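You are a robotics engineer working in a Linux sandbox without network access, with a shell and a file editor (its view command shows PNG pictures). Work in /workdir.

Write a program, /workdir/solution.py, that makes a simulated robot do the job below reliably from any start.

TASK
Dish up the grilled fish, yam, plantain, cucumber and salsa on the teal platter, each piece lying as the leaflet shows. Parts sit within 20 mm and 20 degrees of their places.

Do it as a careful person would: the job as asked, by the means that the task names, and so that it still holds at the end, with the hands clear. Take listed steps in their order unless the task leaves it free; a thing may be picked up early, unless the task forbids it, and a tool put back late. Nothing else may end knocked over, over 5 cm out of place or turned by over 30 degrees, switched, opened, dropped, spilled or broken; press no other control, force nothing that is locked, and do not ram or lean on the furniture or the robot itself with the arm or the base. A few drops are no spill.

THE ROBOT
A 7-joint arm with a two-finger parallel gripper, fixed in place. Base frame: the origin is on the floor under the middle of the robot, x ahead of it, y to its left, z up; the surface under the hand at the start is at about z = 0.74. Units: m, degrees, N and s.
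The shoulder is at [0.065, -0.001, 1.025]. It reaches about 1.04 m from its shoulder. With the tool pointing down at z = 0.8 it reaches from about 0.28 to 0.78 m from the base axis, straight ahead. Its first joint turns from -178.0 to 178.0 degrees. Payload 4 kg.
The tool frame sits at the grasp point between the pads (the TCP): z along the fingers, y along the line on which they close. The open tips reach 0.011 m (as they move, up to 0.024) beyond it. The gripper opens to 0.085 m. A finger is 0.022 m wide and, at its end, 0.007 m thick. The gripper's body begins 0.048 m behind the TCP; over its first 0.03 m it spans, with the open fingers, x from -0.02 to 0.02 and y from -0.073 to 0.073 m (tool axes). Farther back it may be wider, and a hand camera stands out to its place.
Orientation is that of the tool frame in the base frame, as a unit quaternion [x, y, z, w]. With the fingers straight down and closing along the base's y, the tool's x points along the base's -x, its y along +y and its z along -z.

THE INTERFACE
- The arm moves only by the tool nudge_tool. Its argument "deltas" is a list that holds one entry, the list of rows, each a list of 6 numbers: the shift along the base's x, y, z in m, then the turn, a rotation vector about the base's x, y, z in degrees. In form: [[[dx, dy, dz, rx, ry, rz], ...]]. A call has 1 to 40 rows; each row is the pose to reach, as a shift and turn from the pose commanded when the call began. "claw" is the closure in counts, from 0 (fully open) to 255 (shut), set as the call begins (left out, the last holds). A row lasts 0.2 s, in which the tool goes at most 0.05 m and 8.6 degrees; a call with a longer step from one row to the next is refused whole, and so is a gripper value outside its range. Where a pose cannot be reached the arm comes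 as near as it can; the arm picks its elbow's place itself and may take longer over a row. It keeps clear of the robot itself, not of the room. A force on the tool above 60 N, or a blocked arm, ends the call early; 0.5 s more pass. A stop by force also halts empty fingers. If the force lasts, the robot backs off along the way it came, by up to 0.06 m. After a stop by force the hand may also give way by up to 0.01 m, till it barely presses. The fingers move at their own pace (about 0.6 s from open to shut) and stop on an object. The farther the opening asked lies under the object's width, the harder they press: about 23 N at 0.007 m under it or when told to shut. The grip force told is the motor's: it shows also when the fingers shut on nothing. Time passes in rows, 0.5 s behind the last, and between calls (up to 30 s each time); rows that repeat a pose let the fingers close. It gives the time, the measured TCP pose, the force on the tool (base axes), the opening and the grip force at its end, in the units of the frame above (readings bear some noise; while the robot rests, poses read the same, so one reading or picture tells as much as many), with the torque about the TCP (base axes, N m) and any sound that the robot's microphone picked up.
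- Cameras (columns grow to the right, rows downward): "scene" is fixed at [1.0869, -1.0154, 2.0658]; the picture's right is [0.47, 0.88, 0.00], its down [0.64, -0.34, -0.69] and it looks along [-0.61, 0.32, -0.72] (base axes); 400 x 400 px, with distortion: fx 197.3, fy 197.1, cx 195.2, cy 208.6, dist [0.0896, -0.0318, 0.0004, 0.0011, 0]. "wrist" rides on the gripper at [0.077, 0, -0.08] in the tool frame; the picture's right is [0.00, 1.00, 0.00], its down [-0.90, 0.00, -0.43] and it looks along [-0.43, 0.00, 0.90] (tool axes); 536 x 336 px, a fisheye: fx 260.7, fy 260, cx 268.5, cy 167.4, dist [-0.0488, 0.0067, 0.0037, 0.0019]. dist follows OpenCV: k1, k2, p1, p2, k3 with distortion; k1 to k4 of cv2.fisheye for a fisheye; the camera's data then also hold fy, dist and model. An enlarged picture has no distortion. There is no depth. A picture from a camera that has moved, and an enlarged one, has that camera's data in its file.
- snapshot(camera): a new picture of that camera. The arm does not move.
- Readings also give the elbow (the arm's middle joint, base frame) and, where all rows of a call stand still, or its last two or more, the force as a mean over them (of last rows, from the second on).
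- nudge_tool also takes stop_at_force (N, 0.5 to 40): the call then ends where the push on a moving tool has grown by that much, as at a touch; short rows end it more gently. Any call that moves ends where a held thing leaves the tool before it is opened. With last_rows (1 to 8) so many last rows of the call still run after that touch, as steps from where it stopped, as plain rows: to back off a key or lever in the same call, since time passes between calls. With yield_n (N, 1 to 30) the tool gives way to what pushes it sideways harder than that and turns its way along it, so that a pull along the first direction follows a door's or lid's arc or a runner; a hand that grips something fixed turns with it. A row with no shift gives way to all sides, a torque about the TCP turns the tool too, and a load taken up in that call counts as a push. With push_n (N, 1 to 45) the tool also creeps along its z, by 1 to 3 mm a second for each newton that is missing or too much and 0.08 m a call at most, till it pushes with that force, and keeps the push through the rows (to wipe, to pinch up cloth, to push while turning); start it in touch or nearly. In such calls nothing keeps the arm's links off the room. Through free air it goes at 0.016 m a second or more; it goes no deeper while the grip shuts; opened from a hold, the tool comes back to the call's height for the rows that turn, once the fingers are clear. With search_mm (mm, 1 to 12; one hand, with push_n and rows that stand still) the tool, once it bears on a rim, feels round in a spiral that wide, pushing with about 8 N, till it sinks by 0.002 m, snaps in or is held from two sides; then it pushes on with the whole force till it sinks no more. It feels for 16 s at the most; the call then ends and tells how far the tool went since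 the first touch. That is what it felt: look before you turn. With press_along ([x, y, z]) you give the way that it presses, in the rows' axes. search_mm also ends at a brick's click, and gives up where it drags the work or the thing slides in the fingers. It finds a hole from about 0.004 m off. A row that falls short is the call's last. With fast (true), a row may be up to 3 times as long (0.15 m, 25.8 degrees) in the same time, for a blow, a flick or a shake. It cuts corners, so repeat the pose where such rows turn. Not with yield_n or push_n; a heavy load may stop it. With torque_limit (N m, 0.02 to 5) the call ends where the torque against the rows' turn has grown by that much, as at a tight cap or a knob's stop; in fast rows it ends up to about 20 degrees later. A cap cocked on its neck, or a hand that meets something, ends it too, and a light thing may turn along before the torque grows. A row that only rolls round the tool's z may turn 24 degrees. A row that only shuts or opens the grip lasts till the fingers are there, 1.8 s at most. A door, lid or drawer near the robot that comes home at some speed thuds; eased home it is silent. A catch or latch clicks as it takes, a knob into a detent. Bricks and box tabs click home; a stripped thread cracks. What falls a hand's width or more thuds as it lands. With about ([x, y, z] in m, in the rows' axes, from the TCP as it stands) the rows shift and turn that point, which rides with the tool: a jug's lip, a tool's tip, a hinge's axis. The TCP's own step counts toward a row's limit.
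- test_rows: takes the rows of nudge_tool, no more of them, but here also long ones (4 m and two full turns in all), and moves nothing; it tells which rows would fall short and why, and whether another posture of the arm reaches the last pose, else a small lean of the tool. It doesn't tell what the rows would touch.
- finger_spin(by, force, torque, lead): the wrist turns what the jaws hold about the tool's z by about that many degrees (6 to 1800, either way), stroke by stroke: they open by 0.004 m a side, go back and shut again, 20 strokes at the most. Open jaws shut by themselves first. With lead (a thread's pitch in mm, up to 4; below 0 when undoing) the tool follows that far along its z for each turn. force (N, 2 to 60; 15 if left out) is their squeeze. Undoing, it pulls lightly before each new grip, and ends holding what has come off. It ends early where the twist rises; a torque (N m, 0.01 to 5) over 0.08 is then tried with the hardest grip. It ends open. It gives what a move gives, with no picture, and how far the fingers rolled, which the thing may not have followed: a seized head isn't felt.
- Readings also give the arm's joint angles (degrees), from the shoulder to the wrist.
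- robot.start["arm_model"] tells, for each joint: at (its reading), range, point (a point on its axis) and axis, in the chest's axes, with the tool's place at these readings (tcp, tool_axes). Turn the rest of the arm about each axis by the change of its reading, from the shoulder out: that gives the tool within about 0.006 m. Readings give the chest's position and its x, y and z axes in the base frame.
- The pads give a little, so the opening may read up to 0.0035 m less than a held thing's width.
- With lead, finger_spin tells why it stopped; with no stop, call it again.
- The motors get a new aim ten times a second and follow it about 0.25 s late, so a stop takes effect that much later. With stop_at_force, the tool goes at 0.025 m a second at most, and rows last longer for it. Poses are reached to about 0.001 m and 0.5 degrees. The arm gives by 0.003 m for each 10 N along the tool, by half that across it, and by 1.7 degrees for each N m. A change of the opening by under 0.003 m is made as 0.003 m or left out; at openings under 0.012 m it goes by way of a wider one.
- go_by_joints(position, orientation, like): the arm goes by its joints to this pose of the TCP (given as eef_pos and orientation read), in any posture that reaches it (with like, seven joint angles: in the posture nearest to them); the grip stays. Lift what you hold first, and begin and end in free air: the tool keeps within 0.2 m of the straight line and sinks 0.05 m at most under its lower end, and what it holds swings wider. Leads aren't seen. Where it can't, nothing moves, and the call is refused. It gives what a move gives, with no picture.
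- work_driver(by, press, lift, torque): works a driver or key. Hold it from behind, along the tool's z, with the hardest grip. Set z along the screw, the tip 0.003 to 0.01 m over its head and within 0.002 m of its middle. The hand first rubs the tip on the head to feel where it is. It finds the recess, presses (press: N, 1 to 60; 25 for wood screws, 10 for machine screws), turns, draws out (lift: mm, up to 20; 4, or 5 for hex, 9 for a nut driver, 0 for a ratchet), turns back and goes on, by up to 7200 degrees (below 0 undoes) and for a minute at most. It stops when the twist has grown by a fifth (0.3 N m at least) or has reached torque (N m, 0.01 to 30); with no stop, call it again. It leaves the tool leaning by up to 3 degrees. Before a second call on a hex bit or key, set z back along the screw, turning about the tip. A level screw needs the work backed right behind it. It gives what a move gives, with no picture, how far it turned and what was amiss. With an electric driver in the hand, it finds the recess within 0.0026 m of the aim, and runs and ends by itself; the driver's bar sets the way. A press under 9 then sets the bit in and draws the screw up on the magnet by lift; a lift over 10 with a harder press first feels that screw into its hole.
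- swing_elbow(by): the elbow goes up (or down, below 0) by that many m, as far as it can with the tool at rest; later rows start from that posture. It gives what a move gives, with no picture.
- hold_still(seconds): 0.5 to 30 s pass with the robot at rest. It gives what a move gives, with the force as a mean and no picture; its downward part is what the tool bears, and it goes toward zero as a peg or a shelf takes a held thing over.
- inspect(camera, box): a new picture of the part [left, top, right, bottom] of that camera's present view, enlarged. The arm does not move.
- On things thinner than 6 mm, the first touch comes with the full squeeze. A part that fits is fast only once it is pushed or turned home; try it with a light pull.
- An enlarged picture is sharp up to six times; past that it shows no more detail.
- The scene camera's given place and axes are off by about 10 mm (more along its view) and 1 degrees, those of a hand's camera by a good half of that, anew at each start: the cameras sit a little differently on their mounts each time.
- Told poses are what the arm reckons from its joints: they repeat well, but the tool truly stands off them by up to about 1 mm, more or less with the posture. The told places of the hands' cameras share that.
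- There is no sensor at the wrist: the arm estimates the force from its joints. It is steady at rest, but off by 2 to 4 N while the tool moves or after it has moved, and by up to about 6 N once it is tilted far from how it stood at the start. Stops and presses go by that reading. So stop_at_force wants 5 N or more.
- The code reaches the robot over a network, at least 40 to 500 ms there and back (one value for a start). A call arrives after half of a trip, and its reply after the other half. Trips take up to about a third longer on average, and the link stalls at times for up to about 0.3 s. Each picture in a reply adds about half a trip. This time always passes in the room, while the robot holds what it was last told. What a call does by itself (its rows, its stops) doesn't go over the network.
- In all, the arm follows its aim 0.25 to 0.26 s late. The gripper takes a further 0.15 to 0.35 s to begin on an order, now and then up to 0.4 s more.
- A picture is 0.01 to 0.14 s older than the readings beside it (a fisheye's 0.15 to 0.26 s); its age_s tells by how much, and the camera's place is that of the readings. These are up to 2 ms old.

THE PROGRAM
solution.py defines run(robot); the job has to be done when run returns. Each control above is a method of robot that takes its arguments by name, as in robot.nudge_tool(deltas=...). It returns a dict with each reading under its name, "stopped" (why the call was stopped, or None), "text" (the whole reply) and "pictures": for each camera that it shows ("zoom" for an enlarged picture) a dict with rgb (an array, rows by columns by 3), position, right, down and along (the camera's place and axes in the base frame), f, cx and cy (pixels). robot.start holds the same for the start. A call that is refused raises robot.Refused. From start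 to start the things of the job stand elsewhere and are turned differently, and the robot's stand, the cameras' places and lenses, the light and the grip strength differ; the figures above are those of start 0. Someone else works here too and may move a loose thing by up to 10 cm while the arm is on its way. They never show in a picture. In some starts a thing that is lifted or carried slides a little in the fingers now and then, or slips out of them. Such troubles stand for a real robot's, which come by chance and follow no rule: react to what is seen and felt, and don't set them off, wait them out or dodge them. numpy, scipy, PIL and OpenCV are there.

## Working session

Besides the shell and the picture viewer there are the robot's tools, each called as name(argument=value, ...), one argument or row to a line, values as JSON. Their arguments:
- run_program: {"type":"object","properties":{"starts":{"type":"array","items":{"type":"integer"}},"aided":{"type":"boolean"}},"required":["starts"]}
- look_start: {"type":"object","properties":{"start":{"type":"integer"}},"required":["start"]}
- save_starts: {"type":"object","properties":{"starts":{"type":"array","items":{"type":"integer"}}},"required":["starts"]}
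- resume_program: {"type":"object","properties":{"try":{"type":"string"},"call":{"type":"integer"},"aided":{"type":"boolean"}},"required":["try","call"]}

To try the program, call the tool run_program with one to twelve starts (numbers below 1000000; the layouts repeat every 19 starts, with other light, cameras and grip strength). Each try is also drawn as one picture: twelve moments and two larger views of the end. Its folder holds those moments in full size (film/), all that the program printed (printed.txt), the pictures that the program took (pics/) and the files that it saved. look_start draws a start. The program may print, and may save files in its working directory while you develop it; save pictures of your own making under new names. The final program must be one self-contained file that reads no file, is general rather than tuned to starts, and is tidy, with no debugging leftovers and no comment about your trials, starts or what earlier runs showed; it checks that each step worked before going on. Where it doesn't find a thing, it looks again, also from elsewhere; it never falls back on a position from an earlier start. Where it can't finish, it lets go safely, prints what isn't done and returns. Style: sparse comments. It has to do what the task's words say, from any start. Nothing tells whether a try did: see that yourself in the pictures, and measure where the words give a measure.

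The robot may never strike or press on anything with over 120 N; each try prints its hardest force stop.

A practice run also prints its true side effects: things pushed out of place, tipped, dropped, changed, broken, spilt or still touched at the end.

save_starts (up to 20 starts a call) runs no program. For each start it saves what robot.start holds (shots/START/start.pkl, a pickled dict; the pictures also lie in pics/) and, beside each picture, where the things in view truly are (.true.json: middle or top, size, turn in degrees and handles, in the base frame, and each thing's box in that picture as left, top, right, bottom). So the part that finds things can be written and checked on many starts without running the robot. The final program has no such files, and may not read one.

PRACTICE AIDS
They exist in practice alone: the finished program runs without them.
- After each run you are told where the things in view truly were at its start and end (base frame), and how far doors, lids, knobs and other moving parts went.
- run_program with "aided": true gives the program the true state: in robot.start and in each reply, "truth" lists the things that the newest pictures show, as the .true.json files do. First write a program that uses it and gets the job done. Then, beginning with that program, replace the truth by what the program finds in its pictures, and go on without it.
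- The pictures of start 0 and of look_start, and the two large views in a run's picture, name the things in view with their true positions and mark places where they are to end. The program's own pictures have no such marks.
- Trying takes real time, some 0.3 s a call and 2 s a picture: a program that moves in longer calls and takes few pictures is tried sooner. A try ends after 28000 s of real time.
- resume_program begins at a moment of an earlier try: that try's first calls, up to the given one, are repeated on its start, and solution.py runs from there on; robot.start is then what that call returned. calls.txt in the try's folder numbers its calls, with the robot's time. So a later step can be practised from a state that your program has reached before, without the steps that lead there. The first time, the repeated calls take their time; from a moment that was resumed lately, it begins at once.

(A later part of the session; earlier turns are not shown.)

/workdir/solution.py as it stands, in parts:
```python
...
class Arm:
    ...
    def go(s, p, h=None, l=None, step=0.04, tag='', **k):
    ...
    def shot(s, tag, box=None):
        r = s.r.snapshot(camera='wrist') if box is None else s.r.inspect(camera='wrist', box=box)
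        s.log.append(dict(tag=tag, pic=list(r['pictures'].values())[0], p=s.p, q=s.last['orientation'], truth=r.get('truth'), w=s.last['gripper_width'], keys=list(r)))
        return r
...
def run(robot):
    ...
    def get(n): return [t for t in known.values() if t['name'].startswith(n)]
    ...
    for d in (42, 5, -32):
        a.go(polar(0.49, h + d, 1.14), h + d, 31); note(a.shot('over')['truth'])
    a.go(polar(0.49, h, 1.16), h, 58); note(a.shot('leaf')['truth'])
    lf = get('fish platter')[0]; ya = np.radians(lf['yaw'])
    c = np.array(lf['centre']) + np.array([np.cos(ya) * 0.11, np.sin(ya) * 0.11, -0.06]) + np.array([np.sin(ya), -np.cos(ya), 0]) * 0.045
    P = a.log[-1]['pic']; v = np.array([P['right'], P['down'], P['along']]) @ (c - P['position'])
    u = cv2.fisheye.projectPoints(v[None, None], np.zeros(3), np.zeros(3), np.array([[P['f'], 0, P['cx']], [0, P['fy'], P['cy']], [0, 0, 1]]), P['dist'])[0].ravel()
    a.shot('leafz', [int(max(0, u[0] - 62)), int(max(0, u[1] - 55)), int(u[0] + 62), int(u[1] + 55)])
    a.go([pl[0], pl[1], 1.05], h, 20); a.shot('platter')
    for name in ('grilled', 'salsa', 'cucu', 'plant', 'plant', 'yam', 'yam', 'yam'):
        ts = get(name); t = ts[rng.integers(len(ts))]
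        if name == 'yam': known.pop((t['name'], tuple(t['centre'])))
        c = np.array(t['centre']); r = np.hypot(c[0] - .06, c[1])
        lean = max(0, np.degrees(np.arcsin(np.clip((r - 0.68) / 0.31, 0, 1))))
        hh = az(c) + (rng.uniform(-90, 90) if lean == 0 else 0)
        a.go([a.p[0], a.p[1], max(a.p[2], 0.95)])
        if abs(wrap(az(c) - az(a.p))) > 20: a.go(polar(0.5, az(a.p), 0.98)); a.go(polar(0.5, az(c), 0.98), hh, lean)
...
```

run_program(
  starts=[0,1,2,3,4,5,6,7,8,9,10,11],
  aided=true,
)

```text
start 0: the program crashed; ended at 13 s after 9 calls; force stops 0; side effects: none; picture: runs/006_start0/film.png
truly, at the start (base frame, m): teal platter middle [0.437, 0.373, 0.749], turned -46.0 degrees; grilled fish middle [0.754, 0.236, 0.755], turned -45.0 degrees; grilled fish middle [0.697, 0.179, 0.755], turned -45.0 degrees; yam slice middle [0.287, 0.7, 0.753], turned 42.0 degrees; yam slice middle [0.351, 0.663, 0.753], turned -137.0 degrees; yam slice middle [0.315, 0.865, 0.749], turned -11.0 degrees; plantain slice middle [0.148, 0.642, 0.752], turned 45.0 degrees; plantain slice middle [0.192, 0.598, 0.752], turned 45.0 degrees; plantain slice middle [0.236, 0.554, 0.752], turned 45.0 degrees; plantain slice middle [0.091, 0.573, 0.752], turned -101.0 degrees; plantain slice middle [0.172, 0.521, 0.752], turned -45.0 degrees; cucumber slice middle [0.638, 0.048, 0.752], turned -45.0 degrees; salsa pot middle [0.576, 0.109, 0.765], turned -104.0 degrees; white tray middle [0.218, 0.624, 0.746], turned -45.0 degrees
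truly, at the end (base frame, m): teal platter middle [0.437, 0.373, 0.749], turned -46.0 degrees; grilled fish middle [0.754, 0.236, 0.755], turned -45.0 degrees; grilled fish middle [0.697, 0.179, 0.755], turned -45.0 degrees; yam slice middle [0.287, 0.7, 0.753], turned 42.0 degrees; yam slice middle [0.351, 0.663, 0.753], turned -137.0 degrees; yam slice middle [0.315, 0.865, 0.749], turned -11.0 degrees; plantain slice middle [0.148, 0.642, 0.752], turned 45.0 degrees; plantain slice middle [0.192, 0.598, 0.752], turned 45.0 degrees; cucumber slice middle [0.672, 0.1, 0.752], turned 140.0 degrees; cucumber slice middle [0.638, 0.048, 0.752], turned -45.0 degrees; salsa pot middle [0.576, 0.109, 0.765], turned -104.0 degrees
Traceback (most recent call last):
  File "solution.py", line 66, in run
    lf = get('fish platter')[0]; ya = np.radians(lf['yaw'])
         ~~~~~~~~~~~~~~~~~~~^^^
IndexError: list index out of range

start 1: the program ran to its end; ended at 62 s after 40 calls; force stops 0; side effects: none; picture: runs/006_start1/film.png
truly, at the start (base frame, m): teal platter middle [0.43, 0.302, 0.749], turned -37.0 degrees; grilled fish middle [0.719, 0.13, 0.755], turned -45.0 degrees; grilled fish middle [0.662, 0.073, 0.755], turned -45.0 degrees; yam slice middle [0.221, 0.583, 0.753], turned -82.0 degrees; yam slice middle [0.398, 0.651, 0.749], turned -119.0 degrees; yam slice middle [0.121, 0.676, 0.749], turned -125.0 degrees; yam slice middle [0.261, 0.507, 0.753], turned -31.0 degrees; plantain slice middle [0.113, 0.536, 0.752], turned 45.0 degrees; plantain slice middle [0.17, 0.498, 0.752], turned -42.0 degrees; plantain slice middle [0.201, 0.448, 0.752], turned 45.0 degrees; plantain slice middle [0.077, 0.46, 0.752], turned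 -125.0 degrees; plantain slice middle [0.136, 0.415, 0.752], turned -45.0 degrees; cucumber slice middle [0.646, -0.014, 0.752], turned -45.0 degrees; cucumber slice middle [0.615, -0.061, 0.752], turned 97.0 degrees; salsa pot middle [0.537, -0.009, 0.765], turned -22.0 degrees; fish platter leaflet middle [0.676, 0.461, 0.873], turned -46.0 degrees
truly, at the end (base frame, m): teal platter middle [0.43, 0.302, 0.749], turned -37.0 degrees; grilled fish middle [0.719, 0.13, 0.755], turned -45.0 degrees; grilled fish middle [0.662, 0.073, 0.755], turned -45.0 degrees; yam slice middle [0.221, 0.583, 0.753], turned -82.0 degrees; yam slice middle [0.398, 0.651, 0.749], turned -119.0 degrees; yam slice middle [0.121, 0.676, 0.749], turned -125.0 degrees; yam slice middle [0.261, 0.507, 0.753], turned -31.0 degrees; plantain slice middle [0.113, 0.536, 0.752], turned 45.0 degrees; plantain slice middle [0.17, 0.498, 0.752], turned -42.0 degrees; plantain slice middle [0.201, 0.448, 0.752], turned 45.0 degrees; plantain slice middle [0.077, 0.46, 0.752], turned -125.0 degrees; plantain slice middle [0.136, 0.415, 0.752], turned -45.0 degrees; cucumber slice middle [0.646, -0.014, 0.752], turned -45.0 degrees; cucumber slice middle [0.615, -0.061, 0.752], turned 97.0 degrees; salsa pot middle [0.537, -0.009, 0.765], turned -22.0 degrees; white tray middle [0.182, 0.518, 0.746], turned -45.0 degrees
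end 61.0 [0.2205, 0.5829, 0.9193] F [-0.7, -1.2, 0.1] w 0.0851 0.0 j [73.5, 46.3, -2.1, 59.8, 1.5, 74.1, -15.8] None []

start 2: the program crashed; ended at 14 s after 9 calls; force stops 0; side effects: none; picture: runs/006_start2/film.png
truly, at the start (base frame, m): teal platter middle [0.523, 0.378, 0.749], turned -47.0 degrees; grilled fish middle [0.789, 0.201, 0.755], turned -45.0 degrees; grilled fish middle [0.733, 0.144, 0.755], turned -45.0 degrees; yam slice middle [0.359, 0.746, 0.749], turned -1.0 degrees; yam slice middle [0.388, 0.608, 0.753], turned -31.0 degrees; yam slice middle [0.247, 0.646, 0.753], turned -45.0 degrees; yam slice middle [0.331, 0.557, 0.753], turned -67.0 degrees; plantain slice middle [0.184, 0.607, 0.752], turned 45.0 degrees; plantain slice middle [0.228, 0.563, 0.752], turned 45.0 degrees; plantain slice middle [0.215, 0.386, 0.748], turned 129.0 degrees; plantain slice middle [0.142, 0.531, 0.752], turned 117.0 degrees; plantain slice middle [0.194, 0.474, 0.752], turned -127.0 degrees; cucumber slice middle [0.717, 0.057, 0.752], turned -45.0 degrees; cucumber slice middle [0.673, 0.013, 0.752], turned -45.0 degrees; salsa pot middle [0.636, 0.128, 0.765], turned -45.0 degrees; red tray middle [0.716, 0.126, 0.746], turned -45.0 degrees
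truly, at the end (base frame, m): teal platter middle [0.523, 0.378, 0.749], turned -47.0 degrees; grilled fish middle [0.789, 0.201, 0.755], turned -45.0 degrees; grilled fish middle [0.733, 0.144, 0.755], turned -45.0 degrees; yam slice middle [0.359, 0.746, 0.749], turned -1.0 degrees; yam slice middle [0.388, 0.608, 0.753], turned -31.0 degrees; yam slice middle [0.247, 0.646, 0.753], turned -45.0 degrees; plantain slice middle [0.184, 0.607, 0.752], turned 45.0 degrees; plantain slice middle [0.215, 0.386, 0.748], turned 129.0 degrees; cucumber slice middle [0.717, 0.057, 0.752], turned -45.0 degrees; cucumber slice middle [0.673, 0.013, 0.752], turned -45.0 degrees; salsa pot middle [0.636, 0.128, 0.765], turned -45.0 degrees
Traceback (most recent call last):
  File "solution.py", line 66, in run
    lf = get('fish platter')[0]; ya = np.radians(lf['yaw'])
         ~~~~~~~~~~~~~~~~~~~^^^
IndexError: list index out of range

start 3: the program ran to its end; ended at 69 s after 41 calls; force stops 0; side effects: none; picture: runs/006_start3/film.png
truly, at the start (base frame, m): teal platter middle [0.402, 0.429, 0.749], turned -46.0 degrees; grilled fish middle [0.679, 0.237, 0.755], turned -47.0 degrees; grilled fish middle [0.621, 0.182, 0.755], turned -47.0 degrees; yam slice middle [0.19, 0.73, 0.753], turned -45.0 degrees; yam slice middle [0.279, 0.645, 0.753], turned -42.0 degrees; yam slice middle [0.141, 0.682, 0.753], turned -45.0 degrees; yam slice middle [0.102, 0.814, 0.749], turned -28.0 degrees; plantain slice middle [0.078, 0.642, 0.752], turned 45.0 degrees; plantain slice middle [0.122, 0.598, 0.752], turned 45.0 degrees; plantain slice middle [0.187, 0.538, 0.752], turned -168.0 degrees; plantain slice middle [0.045, 0.578, 0.752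], turned -45.0 degrees; plantain slice middle [0.101, 0.521, 0.752], turned -45.0 degrees; cucumber slice middle [0.557, 0.053, 0.752], turned -47.0 degrees; salsa pot middle [0.477, 0.129, 0.765], turned 78.0 degrees; white tray middle [0.147, 0.624, 0.746], turned -45.0 degrees; fish platter leaflet middle [0.573, 0.64, 0.873], turned -47.0 degrees
truly, at the end (base frame, m): teal platter middle [0.402, 0.429, 0.749], turned -46.0 degrees; grilled fish middle [0.679, 0.237, 0.755], turned -47.0 degrees; grilled fish middle [0.621, 0.182, 0.755], turned -47.0 degrees; yam slice middle [0.19, 0.73, 0.753], turned -45.0 degrees; yam slice middle [0.279, 0.645, 0.753], turned -42.0 degrees; yam slice middle [0.141, 0.682, 0.753], turned -45.0 degrees; yam slice middle [0.102, 0.814, 0.749], turned -28.0 degrees; plantain slice middle [0.078, 0.642, 0.752], turned 45.0 degrees; plantain slice middle [0.122, 0.598, 0.752], turned 45.0 degrees; plantain slice middle [0.187, 0.538, 0.752], turned -168.0 degrees; plantain slice middle [0.045, 0.578, 0.752], turned -45.0 degrees; plantain slice middle [0.101, 0.521, 0.752], turned -45.0 degrees; salsa pot middle [0.477, 0.129, 0.765], turned 78.0 degrees; white tray middle [0.147, 0.624, 0.746], turned -45.0 degrees; fish platter leaflet middle [0.573, 0.64, 0.873], turned -47.0 degrees
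end 68.2 [0.1415, 0.678, 0.9194] F [1.0, 0.5, 0.7] w 0.0853 0.0 j [84.9, 58.9, 7.6, 33.4, -6.7, 86.4, 2.7] None []

start 4: the program ran to its end; ended at 60 s after 41 calls; force stops 0; side effects: none; picture: runs/006_start4/film.png
truly, at the start (base frame, m): teal platter middle [0.519, 0.301, 0.749], turned -46.0 degrees; grilled fish middle [0.789, 0.13, 0.755], turned -45.0 degrees; grilled fish middle [0.733, 0.073, 0.755], turned -45.0 degrees; yam slice middle [0.446, 0.622, 0.749], turned -112.0 degrees; yam slice middle [0.247, 0.576, 0.753], turned -45.0 degrees; yam slice middle [0.289, 0.526, 0.753], turned -132.0 degrees; plantain slice middle [0.184, 0.536, 0.752], turned 45.0 degrees; plantain slice middle [0.287, 0.433, 0.752], turned -72.0 degrees; plantain slice middle [0.116, 0.41, 0.748], turned -70.0 degrees; plantain slice middle [0.151, 0.472, 0.752], turned -45.0 degrees; plantain slice middle [0.207, 0.415, 0.752], turned -45.0 degrees; cucumber slice middle [0.696, 0.007, 0.752], turned 136.0 degrees; cucumber slice middle [0.684, -0.071, 0.752], turned -134.0 degrees; salsa pot middle [0.61, 0.031, 0.765], turned -134.0 degrees; white tray middle [0.253, 0.518, 0.746], turned -45.0 degrees
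truly, at the end (base frame, m): teal platter middle [0.519, 0.301, 0.749], turned -46.0 degrees; grilled fish middle [0.789, 0.13, 0.755], turned -45.0 degrees; grilled fish middle [0.733, 0.073, 0.755], turned -45.0 degrees; yam slice middle [0.307, 0.632, 0.753], turned 9.0 degrees; yam slice middle [0.446, 0.622, 0.749], turned -112.0 degrees; yam slice middle [0.247, 0.576, 0.753], turned -45.0 degrees; yam slice middle [0.289, 0.526, 0.753], turned -132.0 degrees; plantain slice middle [0.184, 0.536, 0.752], turned 45.0 degrees; plantain slice middle [0.287, 0.433, 0.752], turned -72.0 degrees; plantain slice middle [0.116, 0.41, 0.748], turned -70.0 degrees; plantain slice middle [0.151, 0.472, 0.752], turned -45.0 degrees; plantain slice middle [0.207, 0.415, 0.752], turned -45.0 degrees; cucumber slice middle [0.696, 0.007, 0.752], turned 136.0 degrees; cucumber slice middle [0.684, -0.071, 0.752], turned -134.0 degrees; salsa pot middle [0.61, 0.031, 0.765], turned -134.0 degrees; white tray middle [0.253, 0.518, 0.746], turned -45.0 degrees
end 59.5 [0.2898, 0.5266, 0.9202] F [-0.6, 0.3, 0.4] w 0.0852 0.0 j [78.9, 42.8, 25.0, 69.5, -17.9, 71.4, -5.9] None []

start 5: the program crashed; ended at 12 s after 9 calls; force stops 0; side effects: none; picture: runs/006_start5/film.png
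truly, at the start (base frame, m): teal platter middle [0.437, 0.404, 0.749], turned -45.0 degrees; grilled fish middle [0.754, 0.236, 0.755], turned -45.0 degrees; grilled fish middle [0.697, 0.179, 0.755], turned -45.0 degrees; yam slice middle [0.327, 0.8, 0.749], turned -103.0 degrees; yam slice middle [0.324, 0.666, 0.753], turned -45.0 degrees; yam slice middle [0.233, 0.757, 0.753], turned 134.0 degrees; yam slice middle [0.276, 0.618, 0.753], turned -45.0 degrees; plantain slice middle [0.148, 0.642, 0.752], turned 45.0 degrees; plantain slice middle [0.192, 0.598, 0.752], turned 45.0 degrees; plantain slice middle [0.236, 0.554, 0.752], turned 45.0 degrees; plantain slice middle [0.115, 0.578, 0.752], turned -45.0 degrees; plantain slice middle [0.191, 0.511, 0.752], turned -35.0 degrees; salsa pot middle [0.578, 0.145, 0.765], turned 177.0 degrees; white tray middle [0.218, 0.624, 0.746], turned -45.0 degrees
truly, at the end (base frame, m): teal platter middle [0.437, 0.404, 0.749], turned -45.0 degrees; grilled fish middle [0.754, 0.236, 0.755], turned -45.0 degrees; grilled fish middle [0.697, 0.179, 0.755], turned -45.0 degrees; yam slice middle [0.327, 0.8, 0.749], turned -103.0 degrees; yam slice middle [0.324, 0.666, 0.753], turned -45.0 degrees; yam slice middle [0.233, 0.757, 0.753], turned 134.0 degrees; plantain slice middle [0.148, 0.642, 0.752], turned 45.0 degrees; plantain slice middle [0.192, 0.598, 0.752], turned 45.0 degrees; cucumber slice middle [0.682, 0.092, 0.752], turned -45.0 degrees; salsa pot middle [0.578, 0.145, 0.765], turned 177.0 degrees
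Traceback (most recent call last):
  File "solution.py", line 66, in run
    lf = get('fish platter')[0]; ya = np.radians(lf['yaw'])
         ~~~~~~~~~~~~~~~~~~~^^^
IndexError: list index out of range

start 6: the program ran to its end; ended at 56 s after 41 calls; force stops 0; side effects: none; picture: runs/006_start6/film.png
truly, at the start (base frame, m): teal platter middle [0.467, -0.151, 0.749], turned -89.0 degrees; grilled fish middle [0.55, -0.466, 0.755], turned -90.0 degrees; grilled fish middle [0.47, -0.466, 0.755], turned -90.0 degrees; yam slice middle [0.644, 0.177, 0.749], turned -86.0 degrees; yam slice middle [0.52, 0.111, 0.753], turned -135.0 degrees; yam slice middle [0.482, 0.232, 0.753], turned -90.0 degrees; yam slice middle [0.628, 0.251, 0.749], turned 57.0 degrees; plantain slice middle [0.409, 0.249, 0.752], turned 0.0 degrees; plantain slice middle [0.409, 0.187, 0.752], turned 0.0 degrees; plantain slice middle [0.409, 0.125, 0.752], turned 0.0 degrees; plantain slice middle [0.34, 0.227, 0.752], turned -90.0 degrees; plantain slice middle [0.34, 0.147, 0.752], turned -90.0 degrees; cucumber slice middle [0.397, -0.517, 0.752], turned -90.0 degrees; cucumber slice middle [0.338, -0.547, 0.752], turned -34.0 degrees; salsa pot middle [0.363, -0.422, 0.765], turned -90.0 degrees; red tray middle [0.445, -0.467, 0.746], turned -90.0 degrees
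truly, at the end (base frame, m): teal platter middle [0.467, -0.151, 0.749], turned -89.0 degrees; grilled fish middle [0.55, -0.466, 0.755], turned -90.0 degrees; grilled fish middle [0.47, -0.466, 0.755], turned -90.0 degrees; yam slice middle [0.644, 0.177, 0.749], turned -86.0 degrees; yam slice middle [0.52, 0.111, 0.753], turned -135.0 degrees; yam slice middle [0.482, 0.232, 0.753], turned -90.0 degrees; yam slice middle [0.628, 0.251, 0.749], turned 57.0 degrees; plantain slice middle [0.409, 0.249, 0.752], turned 0.0 degrees; plantain slice middle [0.409, 0.187, 0.752], turned 0.0 degrees; plantain slice middle [0.34, 0.227, 0.752], turned -90.0 degrees; plantain slice middle [0.34, 0.147, 0.752], turned -90.0 degrees; salsa pot middle [0.363, -0.422, 0.765], turned -90.0 degrees; white tray middle [0.445, 0.187, 0.746], turned -90.0 degrees
end 56.1 [0.628, 0.2513, 0.9186] F [-0.9, 0.5, 0.9] w 0.0853 0.1 j [14.2, 50.8, -24.1, 54.6, 19.0, 77.8, -43.9] None []

start 7: the program crashed; ended at 13 s after 9 calls; force stops 0; side effects: none; picture: runs/006_start7/film.png
truly, at the start (base frame, m): teal platter middle [0.526, 0.344, 0.749], turned -42.0 degrees; grilled fish middle [0.825, 0.165, 0.755], turned -45.0 degrees; grilled fish middle [0.768, 0.109, 0.755], turned -45.0 degrees; yam slice middle [0.337, 0.683, 0.753], turned -10.0 degrees; yam slice middle [0.395, 0.595, 0.753], turned -45.0 degrees; yam slice middle [0.283, 0.611, 0.753], turned -45.0 degrees; yam slice middle [0.346, 0.547, 0.753], turned -45.0 degrees; plantain slice middle [0.219, 0.571, 0.752], turned 45.0 degrees; plantain slice middle [0.263, 0.528, 0.752], turned 45.0 degrees; plantain slice middle [0.257, 0.411, 0.752], turned -26.0 degrees; plantain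 slice middle [0.186, 0.507, 0.752], turned -45.0 degrees; plantain slice middle [0.145, 0.451, 0.748], turned -36.0 degrees; cucumber slice middle [0.783, -0.005, 0.752], turned -83.0 degrees; cucumber slice middle [0.736, -0.049, 0.752], turned 120.0 degrees; salsa pot middle [0.671, 0.036, 0.765], turned -128.0 degrees; red tray middle [0.751, 0.09, 0.746], turned -45.0 degrees
truly, at the end (base frame, m): teal platter middle [0.526, 0.344, 0.749], turned -42.0 degrees; grilled fish middle [0.825, 0.165, 0.755], turned -45.0 degrees; grilled fish middle [0.768, 0.109, 0.755], turned -45.0 degrees; yam slice middle [0.337, 0.683, 0.753], turned -10.0 degrees; yam slice middle [0.395, 0.595, 0.753], turned -45.0 degrees; yam slice middle [0.283, 0.611, 0.753], turned -45.0 degrees; yam slice middle [0.346, 0.547, 0.753], turned -45.0 degrees; plantain slice middle [0.145, 0.451, 0.748], turned -36.0 degrees; cucumber slice middle [0.783, -0.005, 0.752], turned -83.0 degrees; cucumber slice middle [0.736, -0.049, 0.752], turned 120.0 degrees; salsa pot middle [0.671, 0.036, 0.765], turned -128.0 degrees
Traceback (most recent call last):
  File "solution.py", line 66, in run
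    lf = get('fish platter')[0]; ya = np.radians(lf['yaw'])
         ~~~~~~~~~~~~~~~~~~~^^^
IndexError: list index out of range

start 8: the program crashed; ended at 13 s after 9 calls; force stops 0; side effects: none; picture: runs/006_start8/film.png
truly, at the start (base frame, m): teal platter middle [0.466, 0.403, 0.749], turned -41.0 degrees; grilled fish middle [0.754, 0.236, 0.755], turned -45.0 degrees; grilled fish middle [0.697, 0.179, 0.755], turned -45.0 degrees; yam slice middle [0.38, 0.792, 0.749], turned -129.0 degrees; yam slice middle [0.398, 0.701, 0.749], turned -142.0 degrees; yam slice middle [0.139, 0.767, 0.749], turned 37.0 degrees; yam slice middle [0.276, 0.618, 0.753], turned -45.0 degrees; plantain slice middle [0.148, 0.642, 0.752], turned 45.0 degrees; plantain slice middle [0.192, 0.598, 0.752], turned 45.0 degrees; plantain slice middle [0.236, 0.554, 0.752], turned 45.0 degrees; plantain slice middle [0.115, 0.578, 0.752], turned -45.0 degrees; plantain slice middle [0.172, 0.521, 0.752], turned -45.0 degrees; salsa pot middle [0.564, 0.112, 0.765], turned 90.0 degrees; white tray middle [0.218, 0.624, 0.746], turned -45.0 degrees
truly, at the end (base frame, m): teal platter middle [0.466, 0.403, 0.749], turned -41.0 degrees; grilled fish middle [0.754, 0.236, 0.755], turned -45.0 degrees; grilled fish middle [0.697, 0.179, 0.755], turned -45.0 degrees; yam slice middle [0.38, 0.792, 0.749], turned -129.0 degrees; yam slice middle [0.398, 0.701, 0.749], turned -142.0 degrees; yam slice middle [0.139, 0.767, 0.749], turned 37.0 degrees; yam slice middle [0.276, 0.618, 0.753], turned -45.0 degrees; plantain slice middle [0.148, 0.642, 0.752], turned 45.0 degrees; plantain slice middle [0.192, 0.598, 0.752], turned 45.0 degrees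; cucumber slice middle [0.682, 0.092, 0.752], turned -45.0 degrees; salsa pot middle [0.564, 0.112, 0.765], turned 90.0 degrees
Traceback (most recent call last):
  File "solution.py", line 66, in run
    lf = get('fish platter')[0]; ya = np.radians(lf['yaw'])
         ~~~~~~~~~~~~~~~~~~~^^^
IndexError: list index out of range

start 9: the program crashed; ended at 14 s after 9 calls; force stops 0; side effects: none; picture: runs/006_start9/film.png
truly, at the start (base frame, m): teal platter middle [0.481, 0.354, 0.749], turned -45.0 degrees; grilled fish middle [0.792, 0.2, 0.755], turned -45.0 degrees; grilled fish middle [0.736, 0.143, 0.755], turned -45.0 degrees; yam slice middle [0.296, 0.694, 0.753], turned -45.0 degrees; yam slice middle [0.355, 0.78, 0.749], turned -62.0 degrees; yam slice middle [0.311, 0.583, 0.753], turned -45.0 degrees; plantain slice middle [0.184, 0.607, 0.752], turned 45.0 degrees; plantain slice middle [0.194, 0.467, 0.752], turned -75.0 degrees; plantain slice middle [0.216, 0.38, 0.748], turned -54.0 degrees; plantain slice middle [0.245, 0.555, 0.752], turned 38.0 degrees; plantain slice middle [0.296, 0.523, 0.752], turned -48.0 degrees; salsa pot middle [0.594, 0.096, 0.765], turned 35.0 degrees; white tray middle [0.253, 0.588, 0.746], turned -45.0 degrees
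truly, at the end (base frame, m): teal platter middle [0.481, 0.354, 0.749], turned -45.0 degrees; grilled fish middle [0.792, 0.2, 0.755], turned -45.0 degrees; grilled fish middle [0.736, 0.143, 0.755], turned -45.0 degrees; yam slice middle [0.296, 0.694, 0.753], turned -45.0 degrees; yam slice middle [0.395, 0.698, 0.749], turned 108.0 degrees; yam slice middle [0.355, 0.78, 0.749], turned -62.0 degrees; plantain slice middle [0.184, 0.607, 0.752], turned 45.0 degrees; plantain slice middle [0.216, 0.38, 0.748], turned -54.0 degrees; cucumber slice middle [0.72, 0.056, 0.752], turned -45.0 degrees; salsa pot middle [0.594, 0.096, 0.765], turned 35.0 degrees
Traceback (most recent call last):
  File "solution.py", line 66, in run
    lf = get('fish platter')[0]; ya = np.radians(lf['yaw'])
         ~~~~~~~~~~~~~~~~~~~^^^
IndexError: list index out of range

start 10: the program ran to its end; ended at 53 s after 40 calls; force stops 0; side effects: none; picture: runs/006_start10/film.png
truly, at the start (base frame, m): teal platter middle [0.387, 0.261, 0.749], turned -46.0 degrees; grilled fish middle [0.719, 0.13, 0.755], turned -45.0 degrees; grilled fish middle [0.662, 0.073, 0.755], turned -45.0 degrees; yam slice middle [0.27, 0.6, 0.753], turned 128.0 degrees; yam slice middle [0.377, 0.628, 0.749], turned -161.0 degrees; yam slice middle [0.172, 0.602, 0.753], turned -76.0 degrees; yam slice middle [0.155, 0.726, 0.749], turned -91.0 degrees; plantain slice middle [0.113, 0.536, 0.752], turned 45.0 degrees; plantain slice middle [0.158, 0.505, 0.752], turned 136.0 degrees; plantain slice middle [0.078, 0.45, 0.752], turned 59.0 degrees; plantain slice middle [0.092, 0.361, 0.748], turned 135.0 degrees; plantain slice middle [0.206, 0.412, 0.752], turned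 60.0 degrees; cucumber slice middle [0.636, -0.03, 0.752], turned 140.0 degrees; cucumber slice middle [0.619, -0.091, 0.752], turned -163.0 degrees; salsa pot middle [0.552, 0.061, 0.765], turned -24.0 degrees; fish platter leaflet middle [0.647, 0.482, 0.873], turned -44.0 degrees
truly, at the end (base frame, m): teal platter middle [0.387, 0.261, 0.749], turned -46.0 degrees; grilled fish middle [0.719, 0.13, 0.755], turned -45.0 degrees; grilled fish middle [0.662, 0.073, 0.755], turned -45.0 degrees; yam slice middle [0.27, 0.6, 0.753], turned 128.0 degrees; yam slice middle [0.377, 0.628, 0.749], turned -161.0 degrees; yam slice middle [0.172, 0.602, 0.753], turned -76.0 degrees; yam slice middle [0.155, 0.726, 0.749], turned -91.0 degrees; plantain slice middle [0.113, 0.536, 0.752], turned 45.0 degrees; plantain slice middle [0.158, 0.505, 0.752], turned 136.0 degrees; plantain slice middle [0.078, 0.45, 0.752], turned 59.0 degrees; plantain slice middle [0.092, 0.361, 0.748], turned 135.0 degrees; plantain slice middle [0.206, 0.412, 0.752], turned 60.0 degrees; salsa pot middle [0.552, 0.061, 0.765], turned -24.0 degrees; white tray middle [0.183, 0.518, 0.746], turned -45.0 degrees; fish platter leaflet middle [0.647, 0.482, 0.873], turned -44.0 degrees
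end 53.2 [0.3717, 0.6183, 0.9199] F [-0.2, 1.2, -0.9] w 0.0853 0.0 j [60.1, 57.7, -10.4, 37.0, 8.9, 81.1, -3.6] None []

start 11: the program ran to its end; ended at 67 s after 41 calls; force stops 0; side effects: none; picture: runs/006_start11/film.png
truly, at the start (base frame, m): teal platter middle [0.348, 0.361, 0.749], turned -45.0 degrees; grilled fish middle [0.648, 0.201, 0.755], turned -45.0 degrees; grilled fish middle [0.591, 0.144, 0.755], turned -45.0 degrees; yam slice middle [0.247, 0.757, 0.749], turned -39.0 degrees; yam slice middle [0.106, 0.646, 0.753], turned -45.0 degrees; yam slice middle [0.17, 0.583, 0.753], turned -45.0 degrees; plantain slice middle [0.042, 0.607, 0.752], turned 45.0 degrees; plantain slice middle [0.086, 0.563, 0.752], turned 45.0 degrees; plantain slice middle [0.089, 0.468, 0.752], turned 141.0 degrees; plantain slice middle [0.009, 0.542, 0.752], turned -45.0 degrees; plantain slice middle [-0.005, 0.463, 0.748], turned 146.0 degrees; salsa pot middle [0.455, 0.088, 0.765], turned 101.0 degrees; white tray middle [0.112, 0.588, 0.746], turned -45.0 degrees
truly, at the end (base frame, m): teal platter middle [0.348, 0.361, 0.749], turned -45.0 degrees; grilled fish middle [0.648, 0.201, 0.755], turned -45.0 degrees; grilled fish middle [0.591, 0.144, 0.755], turned -45.0 degrees; yam slice middle [0.247, 0.757, 0.749], turned -39.0 degrees; yam slice middle [0.218, 0.631, 0.753], turned -45.0 degrees; yam slice middle [0.106, 0.646, 0.753], turned -45.0 degrees; yam slice middle [0.17, 0.583, 0.753], turned -45.0 degrees; plantain slice middle [0.086, 0.563, 0.752], turned 45.0 degrees; plantain slice middle [0.089, 0.468, 0.752], turned 141.0 degrees; plantain slice middle [0.009, 0.542, 0.752], turned -45.0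 degrees; plantain slice middle [-0.005, 0.463, 0.748], turned 146.0 degrees; cucumber slice middle [0.532, 0.013, 0.752], turned -45.0 degrees; salsa pot middle [0.455, 0.088, 0.765], turned 101.0 degrees; white tray middle [0.112, 0.588, 0.746], turned -45.0 degrees; fish platter leaflet middle [0.547, 0.579, 0.873], turned -44.0 degrees
end 65.8 [0.2353, 0.7106, 0.9122] F [0.6, -1.8, -0.4] w 0.0851 0.1 j [73.2, 51.6, -7.0, 53.9, 6.6, 55.8, -3.2] None []
```

```bash
cd /workdir; python3 - <<'E'
s=open('solution.py').read()
i=s.index("    lf = get("); j=s.index("    a.go([pl[0], pl[1], 1.05]")
s=s[:i]+"    a.shot('leafz', [150, 30, 400, 250])\n"+s[j:]
open('solution.py','w').write(s)
E
```

```text
(no output)
```

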